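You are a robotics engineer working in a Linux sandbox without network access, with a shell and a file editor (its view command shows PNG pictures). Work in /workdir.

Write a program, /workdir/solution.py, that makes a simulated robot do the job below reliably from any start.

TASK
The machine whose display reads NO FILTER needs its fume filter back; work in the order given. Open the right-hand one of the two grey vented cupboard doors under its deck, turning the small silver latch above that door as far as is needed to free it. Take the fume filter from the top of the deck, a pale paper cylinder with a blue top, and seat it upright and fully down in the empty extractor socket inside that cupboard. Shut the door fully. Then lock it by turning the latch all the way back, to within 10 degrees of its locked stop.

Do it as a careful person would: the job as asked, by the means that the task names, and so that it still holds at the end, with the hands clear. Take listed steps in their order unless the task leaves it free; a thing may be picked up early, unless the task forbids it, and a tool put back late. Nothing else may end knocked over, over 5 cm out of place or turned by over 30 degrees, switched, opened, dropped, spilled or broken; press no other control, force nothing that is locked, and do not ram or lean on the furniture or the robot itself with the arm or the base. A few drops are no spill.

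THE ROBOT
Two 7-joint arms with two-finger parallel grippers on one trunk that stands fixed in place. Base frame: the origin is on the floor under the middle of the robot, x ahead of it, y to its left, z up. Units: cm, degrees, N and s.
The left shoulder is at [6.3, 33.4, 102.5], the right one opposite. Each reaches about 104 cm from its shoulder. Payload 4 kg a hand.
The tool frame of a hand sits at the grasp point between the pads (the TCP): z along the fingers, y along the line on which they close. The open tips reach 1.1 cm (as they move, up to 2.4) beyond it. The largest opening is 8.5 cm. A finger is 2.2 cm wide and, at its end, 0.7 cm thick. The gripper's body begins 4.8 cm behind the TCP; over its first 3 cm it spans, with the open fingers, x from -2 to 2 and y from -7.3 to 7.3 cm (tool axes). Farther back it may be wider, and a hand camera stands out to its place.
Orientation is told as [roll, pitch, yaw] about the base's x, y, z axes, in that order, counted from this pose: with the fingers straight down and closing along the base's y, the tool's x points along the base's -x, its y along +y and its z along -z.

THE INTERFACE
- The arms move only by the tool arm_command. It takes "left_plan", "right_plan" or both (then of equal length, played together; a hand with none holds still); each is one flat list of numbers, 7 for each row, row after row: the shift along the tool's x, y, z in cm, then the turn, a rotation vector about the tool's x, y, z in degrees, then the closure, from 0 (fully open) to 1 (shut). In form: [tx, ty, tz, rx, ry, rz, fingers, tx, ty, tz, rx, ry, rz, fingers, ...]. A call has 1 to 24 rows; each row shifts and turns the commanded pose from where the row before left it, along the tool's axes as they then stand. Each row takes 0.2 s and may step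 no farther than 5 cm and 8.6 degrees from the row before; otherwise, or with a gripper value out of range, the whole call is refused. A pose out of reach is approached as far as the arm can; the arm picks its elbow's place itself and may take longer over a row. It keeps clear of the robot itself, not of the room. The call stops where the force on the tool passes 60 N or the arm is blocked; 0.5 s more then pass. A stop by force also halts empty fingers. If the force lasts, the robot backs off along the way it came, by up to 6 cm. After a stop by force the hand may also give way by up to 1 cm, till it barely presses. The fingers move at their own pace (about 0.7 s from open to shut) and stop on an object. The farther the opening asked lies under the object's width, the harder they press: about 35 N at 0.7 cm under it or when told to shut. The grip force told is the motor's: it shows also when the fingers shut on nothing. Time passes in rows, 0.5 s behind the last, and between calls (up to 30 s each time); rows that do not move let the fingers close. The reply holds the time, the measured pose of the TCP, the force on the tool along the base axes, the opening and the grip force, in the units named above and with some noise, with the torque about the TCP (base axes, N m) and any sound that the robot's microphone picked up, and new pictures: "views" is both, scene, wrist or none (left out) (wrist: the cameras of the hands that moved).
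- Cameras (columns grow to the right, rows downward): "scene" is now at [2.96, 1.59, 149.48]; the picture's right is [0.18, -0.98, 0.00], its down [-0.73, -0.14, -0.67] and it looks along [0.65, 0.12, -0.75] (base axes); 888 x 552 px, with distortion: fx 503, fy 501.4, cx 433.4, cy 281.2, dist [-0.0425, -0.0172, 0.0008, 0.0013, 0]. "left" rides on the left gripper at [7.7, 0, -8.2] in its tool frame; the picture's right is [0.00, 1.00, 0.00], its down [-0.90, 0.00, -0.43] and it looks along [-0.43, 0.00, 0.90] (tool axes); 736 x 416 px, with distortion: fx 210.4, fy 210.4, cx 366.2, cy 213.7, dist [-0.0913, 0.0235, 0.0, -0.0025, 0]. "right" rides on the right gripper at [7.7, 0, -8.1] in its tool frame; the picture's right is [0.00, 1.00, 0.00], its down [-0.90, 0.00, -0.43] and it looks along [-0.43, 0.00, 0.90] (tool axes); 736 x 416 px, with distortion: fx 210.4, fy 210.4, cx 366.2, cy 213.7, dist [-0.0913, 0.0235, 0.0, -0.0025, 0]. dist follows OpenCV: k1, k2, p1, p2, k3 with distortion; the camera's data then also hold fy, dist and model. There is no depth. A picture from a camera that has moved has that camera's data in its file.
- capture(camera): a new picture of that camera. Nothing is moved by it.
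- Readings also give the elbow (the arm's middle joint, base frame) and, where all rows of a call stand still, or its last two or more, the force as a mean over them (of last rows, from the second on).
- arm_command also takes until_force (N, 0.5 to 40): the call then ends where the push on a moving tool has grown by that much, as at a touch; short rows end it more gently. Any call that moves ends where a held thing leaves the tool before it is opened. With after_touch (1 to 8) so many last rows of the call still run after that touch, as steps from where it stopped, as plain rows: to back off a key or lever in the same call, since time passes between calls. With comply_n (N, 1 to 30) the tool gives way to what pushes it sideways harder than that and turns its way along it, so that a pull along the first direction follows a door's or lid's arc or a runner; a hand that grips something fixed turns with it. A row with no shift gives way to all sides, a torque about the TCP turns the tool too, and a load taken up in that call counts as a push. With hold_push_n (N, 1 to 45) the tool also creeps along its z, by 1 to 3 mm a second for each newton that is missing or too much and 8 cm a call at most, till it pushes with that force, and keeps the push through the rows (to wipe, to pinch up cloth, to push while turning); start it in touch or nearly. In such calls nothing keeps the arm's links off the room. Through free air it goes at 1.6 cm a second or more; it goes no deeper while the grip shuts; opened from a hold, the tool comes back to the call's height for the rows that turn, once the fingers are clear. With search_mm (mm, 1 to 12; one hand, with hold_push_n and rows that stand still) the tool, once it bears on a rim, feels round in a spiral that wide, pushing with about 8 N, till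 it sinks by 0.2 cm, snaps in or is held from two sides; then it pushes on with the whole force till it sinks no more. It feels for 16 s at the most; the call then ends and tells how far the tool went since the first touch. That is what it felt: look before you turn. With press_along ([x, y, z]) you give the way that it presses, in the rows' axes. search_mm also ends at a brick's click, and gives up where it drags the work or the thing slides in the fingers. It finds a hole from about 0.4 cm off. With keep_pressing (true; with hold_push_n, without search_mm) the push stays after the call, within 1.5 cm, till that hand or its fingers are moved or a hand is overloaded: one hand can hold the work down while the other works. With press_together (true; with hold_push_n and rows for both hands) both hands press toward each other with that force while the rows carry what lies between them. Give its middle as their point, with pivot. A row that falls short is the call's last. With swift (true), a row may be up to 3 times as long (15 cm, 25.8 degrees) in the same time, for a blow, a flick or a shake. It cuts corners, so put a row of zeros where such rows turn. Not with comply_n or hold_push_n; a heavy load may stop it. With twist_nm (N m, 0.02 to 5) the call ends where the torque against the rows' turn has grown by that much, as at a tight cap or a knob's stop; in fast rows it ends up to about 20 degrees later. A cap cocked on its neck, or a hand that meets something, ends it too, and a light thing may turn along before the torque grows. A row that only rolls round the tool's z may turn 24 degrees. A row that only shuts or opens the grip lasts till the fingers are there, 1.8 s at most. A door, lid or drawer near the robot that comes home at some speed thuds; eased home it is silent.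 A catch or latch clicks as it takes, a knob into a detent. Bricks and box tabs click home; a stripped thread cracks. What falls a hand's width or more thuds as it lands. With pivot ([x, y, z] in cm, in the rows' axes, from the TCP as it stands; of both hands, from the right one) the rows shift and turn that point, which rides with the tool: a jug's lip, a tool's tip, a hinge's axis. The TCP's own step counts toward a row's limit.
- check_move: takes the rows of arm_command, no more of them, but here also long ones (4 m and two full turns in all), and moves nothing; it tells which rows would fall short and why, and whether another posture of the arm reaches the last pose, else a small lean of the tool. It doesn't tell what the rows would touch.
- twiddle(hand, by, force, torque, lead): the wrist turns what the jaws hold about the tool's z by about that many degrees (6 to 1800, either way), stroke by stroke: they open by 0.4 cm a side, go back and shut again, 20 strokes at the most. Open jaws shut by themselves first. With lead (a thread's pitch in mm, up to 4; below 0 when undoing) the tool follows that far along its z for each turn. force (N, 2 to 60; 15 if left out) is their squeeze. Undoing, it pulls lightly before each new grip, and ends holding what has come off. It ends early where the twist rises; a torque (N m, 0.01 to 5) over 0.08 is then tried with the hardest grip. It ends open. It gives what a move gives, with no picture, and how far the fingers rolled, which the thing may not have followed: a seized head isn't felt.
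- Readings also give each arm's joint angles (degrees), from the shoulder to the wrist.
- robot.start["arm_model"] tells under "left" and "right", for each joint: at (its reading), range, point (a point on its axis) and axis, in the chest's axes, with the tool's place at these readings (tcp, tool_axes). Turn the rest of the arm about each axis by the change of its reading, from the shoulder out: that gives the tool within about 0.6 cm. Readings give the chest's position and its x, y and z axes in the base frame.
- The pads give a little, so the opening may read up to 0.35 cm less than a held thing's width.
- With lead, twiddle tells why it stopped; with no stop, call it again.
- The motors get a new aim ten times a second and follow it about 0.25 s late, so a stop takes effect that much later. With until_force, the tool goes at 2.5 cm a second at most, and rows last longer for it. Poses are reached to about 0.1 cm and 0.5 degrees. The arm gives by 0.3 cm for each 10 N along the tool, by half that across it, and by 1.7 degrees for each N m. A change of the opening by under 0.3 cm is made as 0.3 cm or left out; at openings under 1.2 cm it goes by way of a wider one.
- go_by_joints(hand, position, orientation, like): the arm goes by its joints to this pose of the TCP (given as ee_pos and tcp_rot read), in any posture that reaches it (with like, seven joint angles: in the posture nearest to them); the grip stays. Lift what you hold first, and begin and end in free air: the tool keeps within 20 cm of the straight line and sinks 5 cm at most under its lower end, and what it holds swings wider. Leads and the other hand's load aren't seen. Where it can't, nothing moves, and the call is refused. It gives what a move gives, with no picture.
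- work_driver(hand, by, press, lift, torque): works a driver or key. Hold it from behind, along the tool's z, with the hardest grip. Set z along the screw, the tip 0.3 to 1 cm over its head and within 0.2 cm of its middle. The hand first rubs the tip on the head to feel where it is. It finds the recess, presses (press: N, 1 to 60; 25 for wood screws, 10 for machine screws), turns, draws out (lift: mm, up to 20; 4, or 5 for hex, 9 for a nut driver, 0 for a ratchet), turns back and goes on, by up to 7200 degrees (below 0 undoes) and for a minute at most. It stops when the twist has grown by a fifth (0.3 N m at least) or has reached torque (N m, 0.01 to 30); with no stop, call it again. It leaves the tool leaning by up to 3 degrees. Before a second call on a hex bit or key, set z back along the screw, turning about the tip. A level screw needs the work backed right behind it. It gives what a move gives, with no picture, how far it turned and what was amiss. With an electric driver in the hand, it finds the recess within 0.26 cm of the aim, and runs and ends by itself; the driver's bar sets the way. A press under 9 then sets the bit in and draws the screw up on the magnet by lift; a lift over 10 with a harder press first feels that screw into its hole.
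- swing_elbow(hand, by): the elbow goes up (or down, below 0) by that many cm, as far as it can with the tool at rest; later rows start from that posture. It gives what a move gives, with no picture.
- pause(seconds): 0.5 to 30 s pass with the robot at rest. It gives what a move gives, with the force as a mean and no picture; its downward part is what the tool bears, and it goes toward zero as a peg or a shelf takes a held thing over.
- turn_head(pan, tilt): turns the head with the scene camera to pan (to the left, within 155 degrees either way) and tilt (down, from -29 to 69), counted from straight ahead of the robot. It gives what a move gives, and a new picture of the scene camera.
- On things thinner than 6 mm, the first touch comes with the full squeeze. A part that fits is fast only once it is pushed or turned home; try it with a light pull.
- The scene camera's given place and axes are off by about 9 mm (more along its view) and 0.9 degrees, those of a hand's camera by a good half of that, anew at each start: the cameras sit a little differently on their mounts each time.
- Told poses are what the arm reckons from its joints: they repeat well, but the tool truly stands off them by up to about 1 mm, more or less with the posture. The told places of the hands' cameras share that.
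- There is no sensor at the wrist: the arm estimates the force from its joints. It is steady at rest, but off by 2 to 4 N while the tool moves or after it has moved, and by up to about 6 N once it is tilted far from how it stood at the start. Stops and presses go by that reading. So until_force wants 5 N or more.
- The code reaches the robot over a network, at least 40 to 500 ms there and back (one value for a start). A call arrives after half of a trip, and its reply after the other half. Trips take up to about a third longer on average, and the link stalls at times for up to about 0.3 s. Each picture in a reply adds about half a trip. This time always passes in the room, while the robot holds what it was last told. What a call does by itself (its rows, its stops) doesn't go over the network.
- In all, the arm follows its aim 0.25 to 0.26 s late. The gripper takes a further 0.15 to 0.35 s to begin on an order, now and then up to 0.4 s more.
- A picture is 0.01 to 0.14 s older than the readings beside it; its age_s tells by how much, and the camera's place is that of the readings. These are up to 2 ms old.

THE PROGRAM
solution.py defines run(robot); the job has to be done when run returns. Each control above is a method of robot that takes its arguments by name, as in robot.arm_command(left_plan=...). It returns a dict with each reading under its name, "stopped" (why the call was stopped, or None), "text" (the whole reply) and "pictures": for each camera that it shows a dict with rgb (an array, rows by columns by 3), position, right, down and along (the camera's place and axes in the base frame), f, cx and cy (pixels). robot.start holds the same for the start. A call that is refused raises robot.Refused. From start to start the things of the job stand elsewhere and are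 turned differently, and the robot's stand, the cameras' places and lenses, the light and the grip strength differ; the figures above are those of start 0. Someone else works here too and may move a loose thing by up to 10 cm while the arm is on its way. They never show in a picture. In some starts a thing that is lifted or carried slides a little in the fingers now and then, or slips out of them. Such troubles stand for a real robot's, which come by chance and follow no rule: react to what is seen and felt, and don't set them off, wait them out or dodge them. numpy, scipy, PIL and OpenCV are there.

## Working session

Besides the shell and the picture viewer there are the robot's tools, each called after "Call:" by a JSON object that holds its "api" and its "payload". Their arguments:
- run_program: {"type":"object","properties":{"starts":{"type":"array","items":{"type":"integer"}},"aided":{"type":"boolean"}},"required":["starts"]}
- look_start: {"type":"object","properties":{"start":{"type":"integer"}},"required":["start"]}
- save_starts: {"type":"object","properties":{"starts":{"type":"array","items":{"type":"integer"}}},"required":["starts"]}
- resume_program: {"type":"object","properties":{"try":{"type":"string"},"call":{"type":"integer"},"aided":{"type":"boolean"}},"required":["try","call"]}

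Start 0 reads:
time: 0.0
left_ee_pos: [36.19, 10.25, 115.0]
left_tcp_rot: [0.0, 0.0, 0.0]
left_ft_force: [0.0, 0.0, 0.0]
left_wrist_torque: [0.0, 0.0, 0.0]
left_opening: 8.51
left_grip_force: 0.0
left_joint angles: [34.7, 8.9, -2.5, 77.7, 0.4, 93.4, 142.8]
left_elbow: [11.58, 29.8, 144.1]
right_ee_pos: [44.75, -30.86, 109.85]
right_tcp_rot: [0.0, 0.0, 0.0]
right_ft_force: [0.0, 0.0, 0.0]
right_wrist_torque: [0.0, 0.0, 0.0]
right_opening: 8.51
right_grip_force: 0.0
right_joint angles: [125.9, -28.5, 92.7, 87.0, 28.5, 91.3, 147.8]
right_elbow: [18.42, -48.08, 139.8]
chest position: [-0.01, -0.0, 102.47]
chest axes: [[1.0, 0.0004, 0.0], [-0.0004, 1.0, 0.0], [0.0, 0.0, 1.0]]
head pan, tilt: [10.5, 48.2]
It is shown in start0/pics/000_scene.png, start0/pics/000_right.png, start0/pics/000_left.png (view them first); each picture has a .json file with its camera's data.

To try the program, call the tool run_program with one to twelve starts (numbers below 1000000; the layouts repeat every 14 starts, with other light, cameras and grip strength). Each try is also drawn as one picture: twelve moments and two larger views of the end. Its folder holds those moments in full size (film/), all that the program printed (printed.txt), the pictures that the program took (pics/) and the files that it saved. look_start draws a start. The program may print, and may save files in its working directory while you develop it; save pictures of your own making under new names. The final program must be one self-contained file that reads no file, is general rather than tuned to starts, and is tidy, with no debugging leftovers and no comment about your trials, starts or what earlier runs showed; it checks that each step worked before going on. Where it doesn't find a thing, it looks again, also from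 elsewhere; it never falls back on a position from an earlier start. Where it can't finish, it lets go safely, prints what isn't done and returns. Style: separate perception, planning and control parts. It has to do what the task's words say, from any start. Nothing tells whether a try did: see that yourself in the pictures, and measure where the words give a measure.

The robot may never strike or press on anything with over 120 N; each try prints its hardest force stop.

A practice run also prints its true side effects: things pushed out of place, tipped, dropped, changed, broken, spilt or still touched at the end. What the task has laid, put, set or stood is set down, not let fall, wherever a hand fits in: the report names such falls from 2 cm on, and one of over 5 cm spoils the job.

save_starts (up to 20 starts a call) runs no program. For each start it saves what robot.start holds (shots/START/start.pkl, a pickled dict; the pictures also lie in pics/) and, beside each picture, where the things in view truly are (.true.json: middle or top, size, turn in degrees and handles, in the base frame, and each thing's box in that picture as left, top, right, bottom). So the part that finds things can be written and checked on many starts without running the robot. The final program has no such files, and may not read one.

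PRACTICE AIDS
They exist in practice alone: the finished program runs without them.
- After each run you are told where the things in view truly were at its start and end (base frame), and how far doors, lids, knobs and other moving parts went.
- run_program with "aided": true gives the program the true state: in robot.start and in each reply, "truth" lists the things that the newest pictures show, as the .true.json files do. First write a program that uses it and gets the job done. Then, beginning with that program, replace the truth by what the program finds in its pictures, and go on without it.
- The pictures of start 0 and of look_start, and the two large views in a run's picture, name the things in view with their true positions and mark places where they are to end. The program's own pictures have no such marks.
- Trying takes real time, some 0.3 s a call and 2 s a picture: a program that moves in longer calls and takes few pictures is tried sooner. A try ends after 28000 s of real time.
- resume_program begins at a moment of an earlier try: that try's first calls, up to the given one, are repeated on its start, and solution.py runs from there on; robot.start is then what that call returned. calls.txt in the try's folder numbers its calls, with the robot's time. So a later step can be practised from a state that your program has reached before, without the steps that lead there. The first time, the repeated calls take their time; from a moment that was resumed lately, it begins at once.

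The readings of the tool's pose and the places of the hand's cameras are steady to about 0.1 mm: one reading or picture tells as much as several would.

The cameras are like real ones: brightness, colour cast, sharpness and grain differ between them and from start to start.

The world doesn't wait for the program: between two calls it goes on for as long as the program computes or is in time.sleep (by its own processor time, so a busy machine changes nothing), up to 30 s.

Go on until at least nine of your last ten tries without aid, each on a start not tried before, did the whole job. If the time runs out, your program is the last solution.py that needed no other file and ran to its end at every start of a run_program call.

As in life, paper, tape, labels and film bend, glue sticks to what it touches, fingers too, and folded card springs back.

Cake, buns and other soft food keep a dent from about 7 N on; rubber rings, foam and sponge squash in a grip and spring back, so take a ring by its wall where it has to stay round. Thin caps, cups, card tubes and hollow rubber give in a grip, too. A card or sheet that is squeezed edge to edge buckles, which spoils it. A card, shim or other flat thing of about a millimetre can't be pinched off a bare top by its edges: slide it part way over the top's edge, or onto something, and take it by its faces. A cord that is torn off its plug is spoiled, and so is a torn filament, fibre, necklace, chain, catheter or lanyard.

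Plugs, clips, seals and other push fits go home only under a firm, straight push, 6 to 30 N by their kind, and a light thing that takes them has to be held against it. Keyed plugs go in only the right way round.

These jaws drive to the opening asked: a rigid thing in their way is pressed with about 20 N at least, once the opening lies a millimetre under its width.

```bash
cd /workdir; ls -laR . | head -50; cat start0/pics/*.json; nproc; free -g; python3 -c "import cv2, scipy, numpy; print(cv2.__version__, scipy.__version__, numpy.__version__)"; pip list 2>/dev/null | head -80
```

```text
.:
total 16
drwxr-xr-x  4 agent agent 4096 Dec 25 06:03 .
drwxr-xr-x 22 root  root  4096 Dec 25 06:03 ..
drwxr-xr-x  2 agent agent 4096 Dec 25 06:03 pics
drwxr-xr-x  3 agent agent 4096 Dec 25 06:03 start0

./pics:
total 8
drwxr-xr-x 2 agent agent 4096 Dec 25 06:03 .
drwxr-xr-x 4 agent agent 4096 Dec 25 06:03 ..

./start0:
total 12
drwxr-xr-x 3 agent agent 4096 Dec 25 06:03 .
drwxr-xr-x 4 agent agent 4096 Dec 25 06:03 ..
drwxr-xr-x 2 agent agent 4096 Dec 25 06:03 pics

./start0/pics:
total 1640
drwxr-xr-x 2 agent agent   4096 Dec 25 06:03 .
drwxr-xr-x 3 agent agent   4096 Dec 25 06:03 ..
-rw-r--r-- 1 agent agent    271 Jan  1  1970 000_left.json
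-rw-r--r-- 1 agent agent 348660 Jan  1  1970 000_left.png
-rw-r--r-- 1 agent agent    270 Jan  1  1970 000_right.json
-rw-r--r-- 1 agent agent 481509 Jan  1  1970 000_right.png
-rw-r--r-- 1 agent agent    272 Jan  1  1970 000_scene.json
-rw-r--r-- 1 agent agent 821477 Jan  1  1970 000_scene.png
{"position": [28.45, 10.27, 123.17], "right": [0.0006, 1.0, -0.0001], "down": [0.9026, -0.0004, 0.4304], "along": [0.4304, -0.0004, -0.9026], "f": 210.4, "cx": 366.2, "cy": 213.7, "fy": 210.4, "dist": [-0.0913, 0.0235, 0.0, -0.0025, 0], "model": "radial", "age_s": 0.051}{"position": [37.08, -30.81, 118.01], "right": [0.0012, 1.0, 0.0002], "down": [0.9024, -0.0011, 0.431], "along": [0.4311, -0.0004, -0.9024], "f": 210.4, "cx": 366.2, "cy": 213.7, "fy": 210.4, "dist": [-0.0913, 0.0235, 0.0, -0.0025, 0], "model": "radial", "age_s": 0.025}{"position": [2.96, 1.59, 149.48], "right": [0.1834, -0.983, 0.0], "down": [-0.7332, -0.1368, -0.6661], "along": [0.6548, 0.1222, -0.7459], "f": 503.0, "cx": 433.4, "cy": 281.2, "fy": 501.4, "dist": [-0.0425, -0.0172, 0.0008, 0.0013, 0], "model": "radial", "age_s": 0.033}2
               total        used        free      shared  buff/cache   available
Mem:               3           0           3           0           0           3
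Swap:              0           0           0
4.12.0 1.16.1 2.3.5
```

View /workdir/start0/pics/000_scene.png

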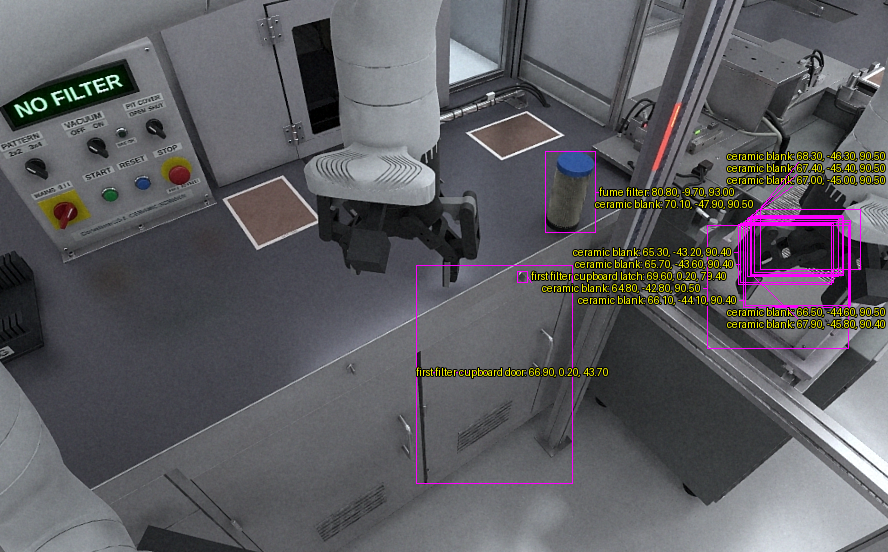

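View /workdir/start0/pics/000_right.png

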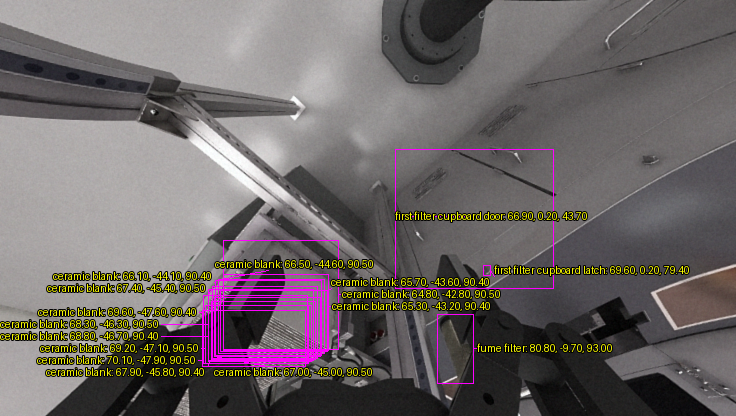

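View /workdir/start0/pics/000_left.png

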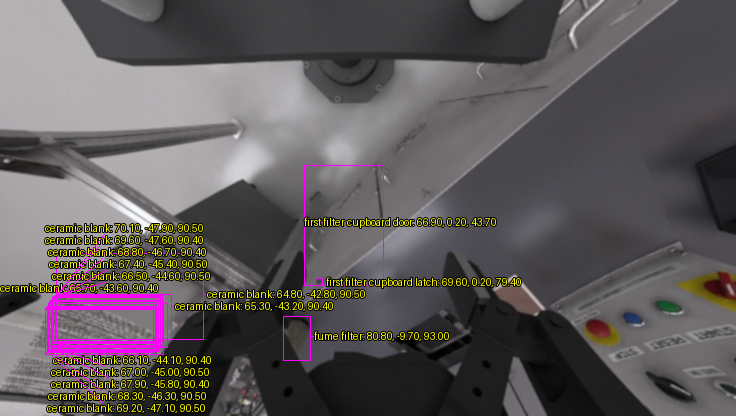

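Call:
{"api": "save_starts", "payload": {"starts": [0,1,2,3,4,5,6,7,8,9,10,11,12,13]}}

```text
shots/0: start.pkl, pics/000_scene.true.json, pics/000_right.true.json, pics/000_left.true.json
shots/1: start.pkl, pics/000_scene.true.json, pics/000_right.true.json, pics/000_left.true.json
shots/2: start.pkl, pics/000_scene.true.json, pics/000_right.true.json, pics/000_left.true.json
shots/3: start.pkl, pics/000_scene.true.json, pics/000_right.true.json, pics/000_left.true.json
shots/4: start.pkl, pics/000_scene.true.json, pics/000_right.true.json, pics/000_left.true.json
shots/5: start.pkl, pics/000_scene.true.json, pics/000_right.true.json, pics/000_left.true.json
shots/6: start.pkl, pics/000_scene.true.json, pics/000_right.true.json, pics/000_left.true.json
shots/7: start.pkl, pics/000_scene.true.json, pics/000_right.true.json, pics/000_left.true.json
shots/8: start.pkl, pics/000_scene.true.json, pics/000_right.true.json, pics/000_left.true.json
shots/9: start.pkl, pics/000_scene.true.json, pics/000_right.true.json, pics/000_left.true.json
shots/10: start.pkl, pics/000_scene.true.json, pics/000_right.true.json, pics/000_left.true.json
shots/11: start.pkl, pics/000_scene.true.json, pics/000_right.true.json, pics/000_left.true.json
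shots/12: start.pkl, pics/000_scene.true.json, pics/000_right.true.json, pics/000_left.true.json
shots/13: start.pkl, pics/000_scene.true.json, pics/000_right.true.json, pics/000_left.true.json
```

```bash
cd /workdir; ls -la shots/0 shots/0/pics; cat shots/0/pics/000_scene.true.json; python3 -c "
import pickle
s=pickle.load(open('shots/0/start.pkl','rb'))
for k,v in s.items():
    if k=='pictures':
        for c,p in v.items(): print(c,{a:(b if a!='rgb' else b.shape) for a,b in p.items()})
    else: print(k,repr(v))
"
```

```text
shots/0:
total 3248
drwxr-xr-x  3 agent agent    4096 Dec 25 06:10 .
drwxr-xr-x 16 agent agent    4096 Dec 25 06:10 ..
drwxr-xr-x  2 agent agent    4096 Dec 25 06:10 pics
-rw-r--r--  1 agent agent 3312579 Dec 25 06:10 start.pkl

shots/0/pics:
total 1660
drwxr-xr-x 2 agent agent   4096 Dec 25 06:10 .
drwxr-xr-x 3 agent agent   4096 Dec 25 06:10 ..
-rw-r--r-- 1 agent agent    271 Jan  1  1970 000_left.json
-rw-r--r-- 1 agent agent 334895 Jan  1  1970 000_left.png
-rw-r--r-- 1 agent agent   2850 Jan  1  1970 000_left.true.json
-rw-r--r-- 1 agent agent    270 Jan  1  1970 000_right.json
-rw-r--r-- 1 agent agent 486678 Jan  1  1970 000_right.png
-rw-r--r-- 1 agent agent   2863 Jan  1  1970 000_right.true.json
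-rw-r--r-- 1 agent agent    272 Jan  1  1970 000_scene.json
-rw-r--r-- 1 agent agent 840694 Jan  1  1970 000_scene.png
-rw-r--r-- 1 agent agent   2776 Jan  1  1970 000_scene.true.json
{"time_s": 0.0, "things": [{"name": "first filter cupboard door", "centre": [66.9, 0.2, 43.7], "handles": [[73.7, -12.8, 49.8]], "moves": "turns", "axis": [0.0, 0.0, -1.0], "pivot": [52.7, 12.6, 86.0], "now": 0.0, "shut_open": [0.0, 95.0], "box": [416, 265, 572, 483]}, {"name": "fume filter", "centre": [80.8, -9.7, 93.0], "size": [6.4, 6.4, 14.0], "yaw": 141.0, "tilt": 0, "foot_top_z": [86.0, 100.0], "box": [545, 151, 595, 232]}, {"name": "first filter cupboard latch", "centre": [69.6, 0.2, 79.4], "handles": [[67.9, -3.5, 82.4]], "moves": "turns", "axis": [0.71, 0.71, 0.0], "pivot": [68.8, -2.6, 82.4], "now": 25.0, "shut_open": [0.0, 90.0], "box": [517, 271, 527, 282]}, {"name": "ceramic blank", "centre": [64.8, -42.8, 90.5], "size": [13.8, 19.0, 0.1], "yaw": -45.0, "tilt": 90, "foot_top_z": [83.6, 97.4], "box": [707, 225, 848, 348]}, {"name": "ceramic blank", "centre": [65.3, -43.2, 90.4], "size": [13.7, 19.0, 0.1], "yaw": -45.0, "tilt": 90, "foot_top_z": [83.6, 97.3], "box": [738, 224, 831, 284]}, {"name": "ceramic blank", "centre": [65.7, -43.6, 90.4], "size": [13.7, 19.0, 0.1], "yaw": -45.0, "tilt": 90, "foot_top_z": [83.6, 97.3], "box": [740, 223, 833, 282]}, {"name": "ceramic blank", "centre": [66.1, -44.1, 90.4], "size": [13.7, 19.0, 0.1], "yaw": -45.0, "tilt": 90, "foot_top_z": [83.6, 97.3], "box": [743, 222, 849, 307]}, {"name": "ceramic blank", "centre": [66.5, -44.6, 90.5], "size": [13.8, 19.0, 0.1], "yaw": -45.0, "tilt": 90, "foot_top_z": [83.6, 97.4], "box": [745, 220, 850, 305]}, {"name": "ceramic blank", "centre": [67.0, -45.0, 90.5], "size": [13.8, 19.0, 0.1], "yaw": -45.0,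 "tilt": 90, "foot_top_z": [83.6, 97.4], "box": [747, 218, 838, 276]}, {"name": "ceramic blank", "centre": [67.4, -45.4, 90.5], "size": [13.8, 19.0, 0.1], "yaw": -45.0, "tilt": 90, "foot_top_z": [83.6, 97.4], "box": [750, 217, 843, 275]}, {"name": "ceramic blank", "centre": [67.9, -45.8, 90.4], "size": [13.7, 19.0, 0.1], "yaw": -45.0, "tilt": 90, "foot_top_z": [83.6, 97.3], "box": [751, 216, 843, 274]}, {"name": "ceramic blank", "centre": [68.3, -46.3, 90.5], "size": [13.8, 19.0, 0.1], "yaw": -45.0, "tilt": 90, "foot_top_z": [83.6, 97.3], "box": [754, 215, 842, 272]}, {"name": "ceramic blank", "centre": [68.8, -46.7, 90.4], "size": [13.7, 19.0, 0.1], "yaw": -45.0, "tilt": 90, "foot_top_z": [83.6, 97.3]}, {"name": "ceramic blank", "centre": [69.2, -47.1, 90.5], "size": [13.7, 19.0, 0.1], "yaw": -45.0, "tilt": 90, "foot_top_z": [83.6, 97.3]}, {"name": "ceramic blank", "centre": [69.6, -47.6, 90.4], "size": [13.6, 19.0, 0.1], "yaw": -45.0, "tilt": 90, "foot_top_z": [83.6, 97.2]}, {"name": "ceramic blank", "centre": [70.1, -47.9, 90.5], "size": [13.7, 19.0, 0.1], "yaw": -45.0, "tilt": 90, "foot_top_z": [83.6, 97.3], "box": [760, 209, 860, 269]}]}stopped None
text 'time: 0.0\nleft_ee_pos: [36.19, 10.25, 115.0]\nleft_tcp_rot: [0.0, 0.0, 0.0]\nleft_ft_force: [0.0, 0.0, 0.0]\nleft_wrist_torque: [0.0, 0.0, 0.0]\nleft_opening: 8.51\nleft_grip_force: 0.0\nleft_joint angles: [34.7, 8.9, -2.5, 77.7, 0.4, 93.4, 142.8]\nleft_elbow: [11.58, 29.8, 144.1]\nright_ee_pos: [44.75, -30.86, 109.85]\nright_tcp_rot: [0.0, 0.0, 0.0]\nright_ft_force: [0.0, 0.0, 0.0]\nright_wrist_torque: [0.0, 0.0, 0.0]\nright_opening: 8.51\nright_grip_force: 0.0\nright_joint angles: [125.9, -28.5, 92.7, 87.0, 28.5, 91.3, 147.8]\nright_elbow: [18.42, -48.08, 139.8]\nchest position: [-0.01, -0.0, 102.47]\nchest axes: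 [[1.0, 0.0004, 0.0], [-0.0004, 1.0, 0.0], [0.0, 0.0, 1.0]]\nhead pan, tilt: [10.5, 48.2]'
time 0.0
left_ee_pos [36.19, 10.25, 115.0]
left_tcp_rot [0.0, 0.0, 0.0]
left_ft_force [0.0, 0.0, 0.0]
left_wrist_torque [0.0, 0.0, 0.0]
left_opening 8.51
left_grip_force 0.0
left_joint angles [34.7, 8.9, -2.5, 77.7, 0.4, 93.4, 142.8]
left_elbow [11.58, 29.8, 144.1]
right_ee_pos [44.75, -30.86, 109.85]
right_tcp_rot [0.0, 0.0, 0.0]
right_ft_force [0.0, 0.0, 0.0]
right_wrist_torque [0.0, 0.0, 0.0]
right_opening 8.51
right_grip_force 0.0
right_joint angles [125.9, -28.5, 92.7, 87.0, 28.5, 91.3, 147.8]
right_elbow [18.42, -48.08, 139.8]
chest position [-0.01, -0.0, 102.47]
chest axes [[1.0, 0.0004, 0.0], [-0.0004, 1.0, 0.0], [0.0, 0.0, 1.0]]
head pan, tilt [10.5, 48.2]
scene {'position': array([  2.96,   1.59, 149.48]), 'right': array([ 0.1834, -0.983 ,  0.    ]), 'down': array([-0.7332, -0.1368, -0.6661]), 'along': array([ 0.6548,  0.1222, -0.7459]), 'f': 503.0, 'cx': 433.4, 'cy': 281.2, 'fy': 501.4, 'dist': array([-0.0425, -0.0172,  0.0008,  0.0013,  0.    ]), 'model': 'radial', 'age_s': 0.033, 'rgb': (552, 888, 3)}
right {'position': array([ 37.08, -30.81, 118.01]), 'right': array([1.2e-03, 1.0e+00, 2.0e-04]), 'down': array([ 0.9024, -0.0011,  0.431 ]), 'along': array([ 4.311e-01, -4.000e-04, -9.024e-01]), 'f': 210.4, 'cx': 366.2, 'cy': 213.7, 'fy': 210.4, 'dist': array([-0.0913,  0.0235,  0.    , -0.0025,  0.    ]), 'model': 'radial', 'age_s': 0.025, 'rgb': (416, 736, 3)}
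left {'position': array([ 28.45,  10.27, 123.17]), 'right': array([ 6.e-04,  1.e+00, -1.e-04]), 'down': array([ 9.026e-01, -4.000e-04,  4.304e-01]), 'along': array([ 4.304e-01, -4.000e-04, -9.026e-01]), 'f': 210.4, 'cx': 366.2, 'cy': 213.7, 'fy': 210.4, 'dist': array([-0.0913,  0.0235,  0.    , -0.0025,  0.    ]), 'model': 'radial', 'age_s': 0.051, 'rgb': (416, 736, 3)}
arm_model {'left': {'at': [34.75, 8.88, -2.53, 77.69, 0.4, 93.43, 142.77], 'range': [[-175.0, 175.0], [-126.0, 126.0], [-175.0, 175.0], [2.0, 145.0], [-175.0, 175.0], [-117.0, 117.0], [-175.0, 175.0]], 'point': [[6.0, 33.0, -12.84], [6.31, 33.44, 0.0], [9.34, 32.12, 20.79], [11.62, 29.76, 41.58], [27.8, 16.66, 42.83], [36.21, 10.25, 43.47], [36.2, 10.24, 26.72]], 'axis': [[0.0, 0.0, -1.0], [0.57, 0.8217, 0.0], [0.1268, -0.0879, 0.988], [0.6053, 0.796, -0.0068], [0.7948, -0.6039, 0.0601], [0.605, 0.7962, 0.0001], [0.0002, 0.0, -1.0]], 'slides': [False, False, False, False, False, False, False], 'tcp': [36.2, 10.24, 12.52], 'tool_axes': [[-1.0, -0.0001, -0.0002], [-0.0001, 1.0, 0.0], [0.0002, 0.0, -1.0]]}, 'right': {'at': [125.91, -28.5, 92.67, 87.02, 28.48, 91.31, 147.85], 'range': [[-175.0, 175.0], [-126.0, 126.0], [-175.0, 175.0], [2.0, 145.0], [-175.0, 175.0], [-117.0, 117.0], [-175.0, 175.0]], 'point': [[6.0, -33.0, -12.84], [6.44, -32.68, 0.0], [12.84, -40.44, 18.49], [18.42, -48.1, 37.28], [35.76, -36.54, 38.08], [44.72, -30.89, 38.33], [44.72, -30.87, 21.58]], 'axis': [[0.0, 0.0, 1.0], [-0.8099, -0.5866, 0.0], [-0.2799, 0.3864, -0.8788], [-0.4773, 0.7383, 0.4766], [-0.8464, -0.532, -0.0236], [-0.5321, 0.8467, -0.0001], [-0.0007, -0.0003, 1.0]], 'slides': [False, False, False, False, False, False, False], 'tcp': [44.73, -30.87, 7.38], 'tool_axes': [[-1.0, 0.0001, -0.0007], [0.0001, 1.0, 0.0003], [0.0007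, 0.0003, -1.0]]}}
```

```bash
cd /workdir; python3 -c "
import pickle, json, numpy as np
from PIL import Image
for i in range(14):
    s=pickle.load(open(f'shots/{i}/start.pkl','rb'))
    print('==',i, s['left_ee_pos'], s['left_tcp_rot'], s['right_ee_pos'], s['right_tcp_rot'], s['head pan, tilt'], s['chest position'])
    seen={}
    for c in ['scene','left','right']:
        for t in json.load(open(f'shots/{i}/pics/000_{c}.true.json'))['things']:
            if 'ceramic' in t['name']: continue
            if t['name'] in seen: continue
            seen[t['name']]=1
            print('   ',c,{k:v for k,v in t.items() if k not in('box','moves')})
for k in range(4):
    im=Image.new('RGB',(888*2,552*2))
    for j in range(4):
        i=k*4+j
        if i<14: im.paste(Image.open(f'shots/{i}/pics/000_scene.png'),((j%2)*888,(j//2)*552))
    im.save(f'pics/m{k}.png')
"
```

```text
== 0 [36.19, 10.25, 115.0] [0.0, 0.0, 0.0] [44.75, -30.86, 109.85] [0.0, 0.0, 0.0] [10.5, 48.2] [-0.01, -0.0, 102.47]
    scene {'name': 'first filter cupboard door', 'centre': [66.9, 0.2, 43.7], 'handles': [[73.7, -12.8, 49.8]], 'axis': [0.0, 0.0, -1.0], 'pivot': [52.7, 12.6, 86.0], 'now': 0.0, 'shut_open': [0.0, 95.0]}
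    scene {'name': 'fume filter', 'centre': [80.8, -9.7, 93.0], 'size': [6.4, 6.4, 14.0], 'yaw': 141.0, 'tilt': 0, 'foot_top_z': [86.0, 100.0]}
    scene {'name': 'first filter cupboard latch', 'centre': [69.6, 0.2, 79.4], 'handles': [[67.9, -3.5, 82.4]], 'axis': [0.71, 0.71, 0.0], 'pivot': [68.8, -2.6, 82.4], 'now': 25.0, 'shut_open': [0.0, 90.0]}
== 1 [43.76, 14.09, 108.1] [0.0, 0.0, 0.1] [42.32, -17.75, 109.65] [-0.1, 0.0, 0.3] [11.5, 49.1] [0.01, -0.01, 102.49]
    scene {'name': 'first filter cupboard door', 'centre': [74.0, 0.2, 43.7], 'handles': [[80.8, -12.8, 49.8]], 'axis': [0.0, 0.0, -1.0], 'pivot': [59.8, 12.6, 86.0], 'now': 0.0, 'shut_open': [0.0, 95.0]}
    scene {'name': 'fume filter', 'centre': [85.7, 21.2, 93.0], 'size': [6.4, 6.4, 14.0], 'yaw': -173.0, 'tilt': 0, 'foot_top_z': [86.0, 100.0]}
    scene {'name': 'first filter cupboard latch', 'centre': [76.7, 0.2, 79.4], 'handles': [[75.0, -3.5, 82.4]], 'axis': [0.71, 0.71, 0.0], 'pivot': [75.9, -2.6, 82.4], 'now': 25.0, 'shut_open': [0.0, 90.0]}
    scene {'name': 'first supply cupboard latch', 'centre': [52.6, 24.3, 79.1], 'handles': [[49.8, 21.6, 82.4]], 'axis': [0.71, 0.71, 0.0], 'pivot': [50.8, 22.5, 82.4], 'now': 0.0, 'shut_open': [0.0, 90.0]}
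== 2 [40.06, 22.58, 118.05] [0.0, 0.0, 0.0] [42.8, -16.88, 109.31] [0.0, -0.1, 0.0] [32.1, 56.6] [-0.02, 0.0, 102.47]
    scene {'name': 'first filter cupboard door', 'centre': [66.9, 7.2, 43.7], 'handles': [[73.7, -5.8, 49.8]], 'axis': [0.0, 0.0, -1.0], 'pivot': [52.8, 19.7, 86.0], 'now': 0.0, 'shut_open': [0.0, 95.0]}
    scene {'name': 'fume filter', 'centre': [58.1, 37.5, 93.0], 'size': [6.4, 6.4, 14.0], 'yaw': -46.0, 'tilt': 0, 'foot_top_z': [86.0, 100.0]}
    scene {'name': 'first filter cupboard latch', 'centre': [69.6, 7.2, 79.4], 'handles': [[67.9, 3.5, 82.4]], 'axis': [0.71, 0.71, 0.0], 'pivot': [68.8, 4.5, 82.4], 'now': 25.0, 'shut_open': [0.0, 90.0]}
    scene {'name': 'first supply cupboard latch', 'centre': [45.5, 31.4, 79.1], 'handles': [[42.8, 28.6, 82.4]], 'axis': [0.71, 0.71, 0.0], 'pivot': [43.7, 29.6, 82.4], 'now': 0.0, 'shut_open': [0.0, 90.0]}
== 3 [41.05, 20.76, 110.45] [-0.1, -0.1, 0.1] [41.35, -20.02, 108.48] [0.0, -0.1, -0.3] [23.7, 57.4] [-0.02, -0.0, 102.49]
    scene {'name': 'first filter cupboard door', 'centre': [70.4, 3.7, 43.7], 'handles': [[77.2, -9.3, 49.8]], 'axis': [0.0, 0.0, -1.0], 'pivot': [56.3, 16.1, 86.0], 'now': 0.0, 'shut_open': [0.0, 95.0]}
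    scene {'name': 'fume filter', 'centre': [73.4, 15.9, 93.0], 'size': [6.4, 6.4, 14.0], 'yaw': -104.0, 'tilt': 0, 'foot_top_z': [86.0, 100.0]}
    scene {'name': 'first filter cupboard latch', 'centre': [73.1, 3.7, 79.4], 'handles': [[71.4, 0.0, 82.4]], 'axis': [0.71, 0.71, 0.0], 'pivot': [72.3, 0.9, 82.4], 'now': 25.0, 'shut_open': [0.0, 90.0]}
    scene {'name': 'first supply cupboard latch', 'centre': [49.0, 27.8, 79.1], 'handles': [[46.3, 25.1, 82.4]], 'axis': [0.71, 0.71, 0.0], 'pivot': [47.2, 26.0, 82.4], 'now': 0.0, 'shut_open': [0.0, 90.0]}
== 4 [37.63, 26.41, 114.98] [0.0, 0.0, 0.0] [35.71, -11.88, 118.62] [0.0, -0.1, -0.1] [-1.5, 56.1] [0.01, 0.01, 102.49]
    scene {'name': 'first filter cupboard door', 'centre': [66.9, 14.3, 43.7], 'handles': [[73.7, 1.3, 49.8]], 'axis': [0.0, 0.0, -1.0], 'pivot': [52.8, 26.7, 86.0], 'now': 0.0, 'shut_open': [0.0, 95.0]}
    scene {'name': 'fume filter', 'centre': [64.2, 21.1, 93.0], 'size': [6.4, 6.4, 14.0], 'yaw': -16.0, 'tilt': 0, 'foot_top_z': [86.0, 100.0]}
    scene {'name': 'first filter cupboard latch', 'centre': [69.6, 14.3, 79.4], 'handles': [[67.9, 10.6, 82.4]], 'axis': [0.71, 0.71, 0.0], 'pivot': [68.8, 11.5, 82.4], 'now': 25.0, 'shut_open': [0.0, 90.0]}
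    scene {'name': 'first supply cupboard latch', 'centre': [45.5, 38.4, 79.1], 'handles': [[42.8, 35.7, 82.4]], 'axis': [0.71, 0.71, 0.0], 'pivot': [43.7, 36.6, 82.4], 'now': 0.0, 'shut_open': [0.0, 90.0]}
== 5 [41.87, 18.99, 112.15] [0.0, 0.0, 0.1] [35.98, -10.98, 114.8] [0.0, 0.0, 0.1] [27.1, 62.0] [0.0, 0.01, 102.47]
    scene {'name': 'first filter cupboard door', 'centre': [63.3, 3.7, 43.7], 'handles': [[70.1, -9.3, 49.8]], 'axis': [0.0, 0.0, -1.0], 'pivot': [49.2, 16.1, 86.0], 'now': 0.0, 'shut_open': [0.0, 95.0]}
    scene {'name': 'fume filter', 'centre': [42.2, 27.5, 93.0], 'size': [6.4, 6.4, 14.0], 'yaw': -144.0, 'tilt': 0, 'foot_top_z': [86.0, 100.0]}
    scene {'name': 'first filter cupboard latch', 'centre': [66.1, 3.7, 79.4], 'handles': [[64.3, 0.0, 82.4]], 'axis': [0.71, 0.71, 0.0], 'pivot': [65.3, 0.9, 82.4], 'now': 25.0, 'shut_open': [0.0, 90.0]}
    scene {'name': 'first supply cupboard latch', 'centre': [41.9, 27.8, 79.1], 'handles': [[39.2, 25.1, 82.4]], 'axis': [0.71, 0.71, 0.0], 'pivot': [40.2, 26.0, 82.4], 'now': 0.0, 'shut_open': [0.0, 90.0]}
== 6 [43.26, 15.58, 113.08] [0.0, 0.0, 0.0] [42.76, -16.96, 110.86] [-0.1, -0.1, 0.2] [15.0, 49.0] [-0.0, -0.01, 102.49]
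    scene {'name': 'first filter cupboard door', 'centre': [66.9, 7.2, 43.7], 'handles': [[73.7, -5.8, 49.8]], 'axis': [0.0, 0.0, -1.0], 'pivot': [52.7, 19.7, 86.0], 'now': 0.0, 'shut_open': [0.0, 95.0]}
    scene {'name': 'fume filter', 'centre': [81.0, 11.2, 93.0], 'size': [6.4, 6.4, 14.0], 'yaw': -63.0, 'tilt': 0, 'foot_top_z': [86.0, 100.0]}
    scene {'name': 'first filter cupboard latch', 'centre': [69.6, 7.3, 79.4], 'handles': [[67.9, 3.6, 82.4]], 'axis': [0.71, 0.71, 0.0], 'pivot': [68.8, 4.5, 82.4], 'now': 25.0, 'shut_open': [0.0, 90.0]}
    scene {'name': 'first supply cupboard latch', 'centre': [45.5, 31.4, 79.1], 'handles': [[42.8, 28.7, 82.4]], 'axis': [0.71, 0.71, 0.0], 'pivot': [43.7, 29.6, 82.4], 'now': 0.0, 'shut_open': [0.0, 90.0]}
== 7 [35.25, 13.14, 118.0] [0.0, 0.0, 0.0] [41.16, -20.47, 113.93] [0.0, 0.1, 0.0] [-2.7, 51.9] [0.0, 0.01, 102.49]
    scene {'name': 'first filter cupboard door', 'centre': [66.9, 7.2, 43.7], 'handles': [[73.7, -5.8, 49.8]], 'axis': [0.0, 0.0, -1.0], 'pivot': [52.8, 19.7, 86.0], 'now': 0.0, 'shut_open': [0.0, 95.0]}
    scene {'name': 'fume filter', 'centre': [71.1, 10.5, 93.0], 'size': [6.4, 6.4, 14.0], 'yaw': -81.0, 'tilt': 0, 'foot_top_z': [86.0, 100.0]}
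    scene {'name': 'first filter cupboard latch', 'centre': [69.6, 7.2, 79.4], 'handles': [[67.9, 3.5, 82.4]], 'axis': [0.71, 0.71, 0.0], 'pivot': [68.8, 4.5, 82.4], 'now': 25.0, 'shut_open': [0.0, 90.0]}
== 8 [41.92, 19.01, 109.69] [-0.1, -0.1, 0.2] [42.97, -16.58, 109.22] [0.1, -0.1, -0.1] [18.7, 49.1] [0.01, -0.0, 102.5]
    scene {'name': 'first filter cupboard door', 'centre': [74.0, 7.2, 43.7], 'handles': [[80.8, -5.8, 49.8]], 'axis': [0.0, 0.0, -1.0], 'pivot': [59.8, 19.7, 86.0], 'now': 0.0, 'shut_open': [0.0, 95.0]}
    scene {'name': 'fume filter', 'centre': [87.3, 21.6, 93.0], 'size': [6.4, 6.4, 14.0], 'yaw': -33.0, 'tilt': 0, 'foot_top_z': [86.0, 100.0]}
    scene {'name': 'first filter cupboard latch', 'centre': [76.7, 7.2, 79.4], 'handles': [[75.0, 3.5, 82.4]], 'axis': [0.71, 0.71, 0.0], 'pivot': [75.9, 4.5, 82.4], 'now': 25.0, 'shut_open': [0.0, 90.0]}
    scene {'name': 'first supply cupboard latch', 'centre': [52.6, 31.4, 79.1], 'handles': [[49.9, 28.6, 82.4]], 'axis': [0.71, 0.71, 0.0], 'pivot': [50.8, 29.6, 82.4], 'now': 0.0, 'shut_open': [0.0, 90.0]}
== 9 [43.94, 13.45, 109.47] [0.0, 0.0, 0.0] [39.69, -23.22, 113.1] [0.0, 0.0, 0.1] [3.7, 47.2] [-0.0, -0.01, 102.49]
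    scene {'name': 'first filter cupboard door', 'centre': [66.9, 0.2, 43.7], 'handles': [[73.7, -12.8, 49.8]], 'axis': [0.0, 0.0, -1.0], 'pivot': [52.7, 12.6, 86.0], 'now': 0.0, 'shut_open': [0.0, 95.0]}
    scene {'name': 'fume filter', 'centre': [83.9, 5.6, 93.0], 'size': [6.4, 6.4, 14.0], 'yaw': 15.0, 'tilt': 0, 'foot_top_z': [86.0, 100.0]}
    scene {'name': 'first filter cupboard latch', 'centre': [69.6, 0.2, 79.4], 'handles': [[67.9, -3.5, 82.4]], 'axis': [0.71, 0.71, 0.0], 'pivot': [68.8, -2.6, 82.4], 'now': 25.0, 'shut_open': [0.0, 90.0]}
    scene {'name': 'first supply cupboard latch', 'centre': [45.5, 24.3, 79.1], 'handles': [[42.8, 21.6, 82.4]], 'axis': [0.71, 0.71, 0.0], 'pivot': [43.7, 22.5, 82.4], 'now': 0.0, 'shut_open': [0.0, 90.0]}
== 10 [48.27, 25.06, 108.44] [0.0, -0.1, 0.0] [42.7, -17.08, 109.23] [0.0, 0.0, 0.1] [-1.2, 50.3] [-0.01, 0.01, 102.47]
    scene {'name': 'first filter cupboard door', 'centre': [66.9, 7.2, 43.7], 'handles': [[73.7, -5.8, 49.8]], 'axis': [0.0, 0.0, -1.0], 'pivot': [52.7, 19.7, 86.0], 'now': 0.0, 'shut_open': [0.0, 95.0]}
    scene {'name': 'fume filter', 'centre': [79.9, 20.3, 93.0], 'size': [6.4, 6.4, 14.0], 'yaw': -52.0, 'tilt': 0, 'foot_top_z': [86.0, 100.0]}
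    scene {'name': 'first filter cupboard latch', 'centre': [69.6, 7.3, 79.4], 'handles': [[67.9, 3.6, 82.4]], 'axis': [0.71, 0.71, 0.0], 'pivot': [68.8, 4.5, 82.4], 'now': 25.0, 'shut_open': [0.0, 90.0]}
    scene {'name': 'first supply cupboard latch', 'centre': [45.5, 31.4, 79.1], 'handles': [[42.8, 28.7, 82.4]], 'axis': [0.71, 0.71, 0.0], 'pivot': [43.7, 29.6, 82.4], 'now': 0.0, 'shut_open': [0.0, 90.0]}
== 11 [42.2, 18.36, 115.08] [0.0, -0.1, 0.1] [41.75, -19.34, 115.29] [0.1, -0.1, 0.1] [13.7, 57.4] [0.0, -0.01, 102.48]
    scene {'name': 'first filter cupboard door', 'centre': [66.9, 0.2, 43.7], 'handles': [[73.7, -12.8, 49.8]], 'axis': [0.0, 0.0, -1.0], 'pivot': [52.7, 12.6, 86.0], 'now': 0.0, 'shut_open': [0.0, 95.0]}
    scene {'name': 'fume filter', 'centre': [61.7, 32.6, 93.0], 'size': [6.4, 6.4, 14.0], 'yaw': 11.0, 'tilt': 0, 'foot_top_z': [86.0, 100.0]}
    scene {'name': 'first filter cupboard latch', 'centre': [69.6, 0.2, 79.4], 'handles': [[67.9, -3.5, 82.4]], 'axis': [0.71, 0.71, 0.0], 'pivot': [68.8, -2.6, 82.4], 'now': 25.0, 'shut_open': [0.0, 90.0]}
    scene {'name': 'first supply cupboard latch', 'centre': [45.5, 24.3, 79.1], 'handles': [[42.8, 21.6, 82.4]], 'axis': [0.71, 0.71, 0.0], 'pivot': [43.7, 22.5, 82.4], 'now': 0.0, 'shut_open': [0.0, 90.0]}
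== 12 [40.43, 21.85, 113.88] [0.0, 0.0, 0.1] [41.98, -18.85, 113.03] [0.0, -0.1, 0.0] [25.1, 60.8] [-0.0, -0.0, 102.49]
    scene {'name': 'first filter cupboard door', 'centre': [66.9, 0.1, 43.7], 'handles': [[73.7, -12.9, 49.8]], 'axis': [0.0, 0.0, -1.0], 'pivot': [52.8, 12.6, 86.0], 'now': 0.0, 'shut_open': [0.0, 95.0]}
    scene {'name': 'fume filter', 'centre': [57.1, 34.2, 93.0], 'size': [6.4, 6.4, 14.0], 'yaw': -50.0, 'tilt': 0, 'foot_top_z': [86.0, 100.0]}
    scene {'name': 'first filter cupboard latch', 'centre': [69.6, 0.2, 79.4], 'handles': [[67.9, -3.5, 82.4]], 'axis': [0.71, 0.71, 0.0], 'pivot': [68.8, -2.6, 82.4], 'now': 25.0, 'shut_open': [0.0, 90.0]}
    scene {'name': 'first supply cupboard latch', 'centre': [45.5, 24.3, 79.1], 'handles': [[42.8, 21.6, 82.4]], 'axis': [0.71, 0.71, 0.0], 'pivot': [43.7, 22.5, 82.4], 'now': 0.0, 'shut_open': [0.0, 90.0]}
== 13 [43.78, 14.07, 111.64] [0.0, 0.0, 0.0] [41.77, -19.32, 113.46] [0.0, 0.0, -0.1] [-14.5, 58.2] [0.01, -0.01, 102.49]
    scene {'name': 'first filter cupboard door', 'centre': [66.9, 0.1, 43.7], 'handles': [[73.7, -12.9, 49.8]], 'axis': [0.0, 0.0, -1.0], 'pivot': [52.8, 12.6, 86.0], 'now': 0.0, 'shut_open': [0.0, 95.0]}
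    scene {'name': 'fume filter', 'centre': [72.7, 18.7, 93.0], 'size': [6.4, 6.4, 14.0], 'yaw': -145.0, 'tilt': 0, 'foot_top_z': [86.0, 100.0]}
    scene {'name': 'first filter cupboard latch', 'centre': [69.6, 0.2, 79.4], 'handles': [[67.9, -3.5, 82.4]], 'axis': [0.71, 0.71, 0.0], 'pivot': [68.8, -2.6, 82.4], 'now': 25.0, 'shut_open': [0.0, 90.0]}
    scene {'name': 'first supply cupboard latch', 'centre': [45.5, 24.3, 79.1], 'handles': [[42.8, 21.6, 82.4]], 'axis': [0.71, 0.71, 0.0], 'pivot': [43.7, 22.5, 82.4], 'now': 0.0, 'shut_open': [0.0, 90.0]}
```

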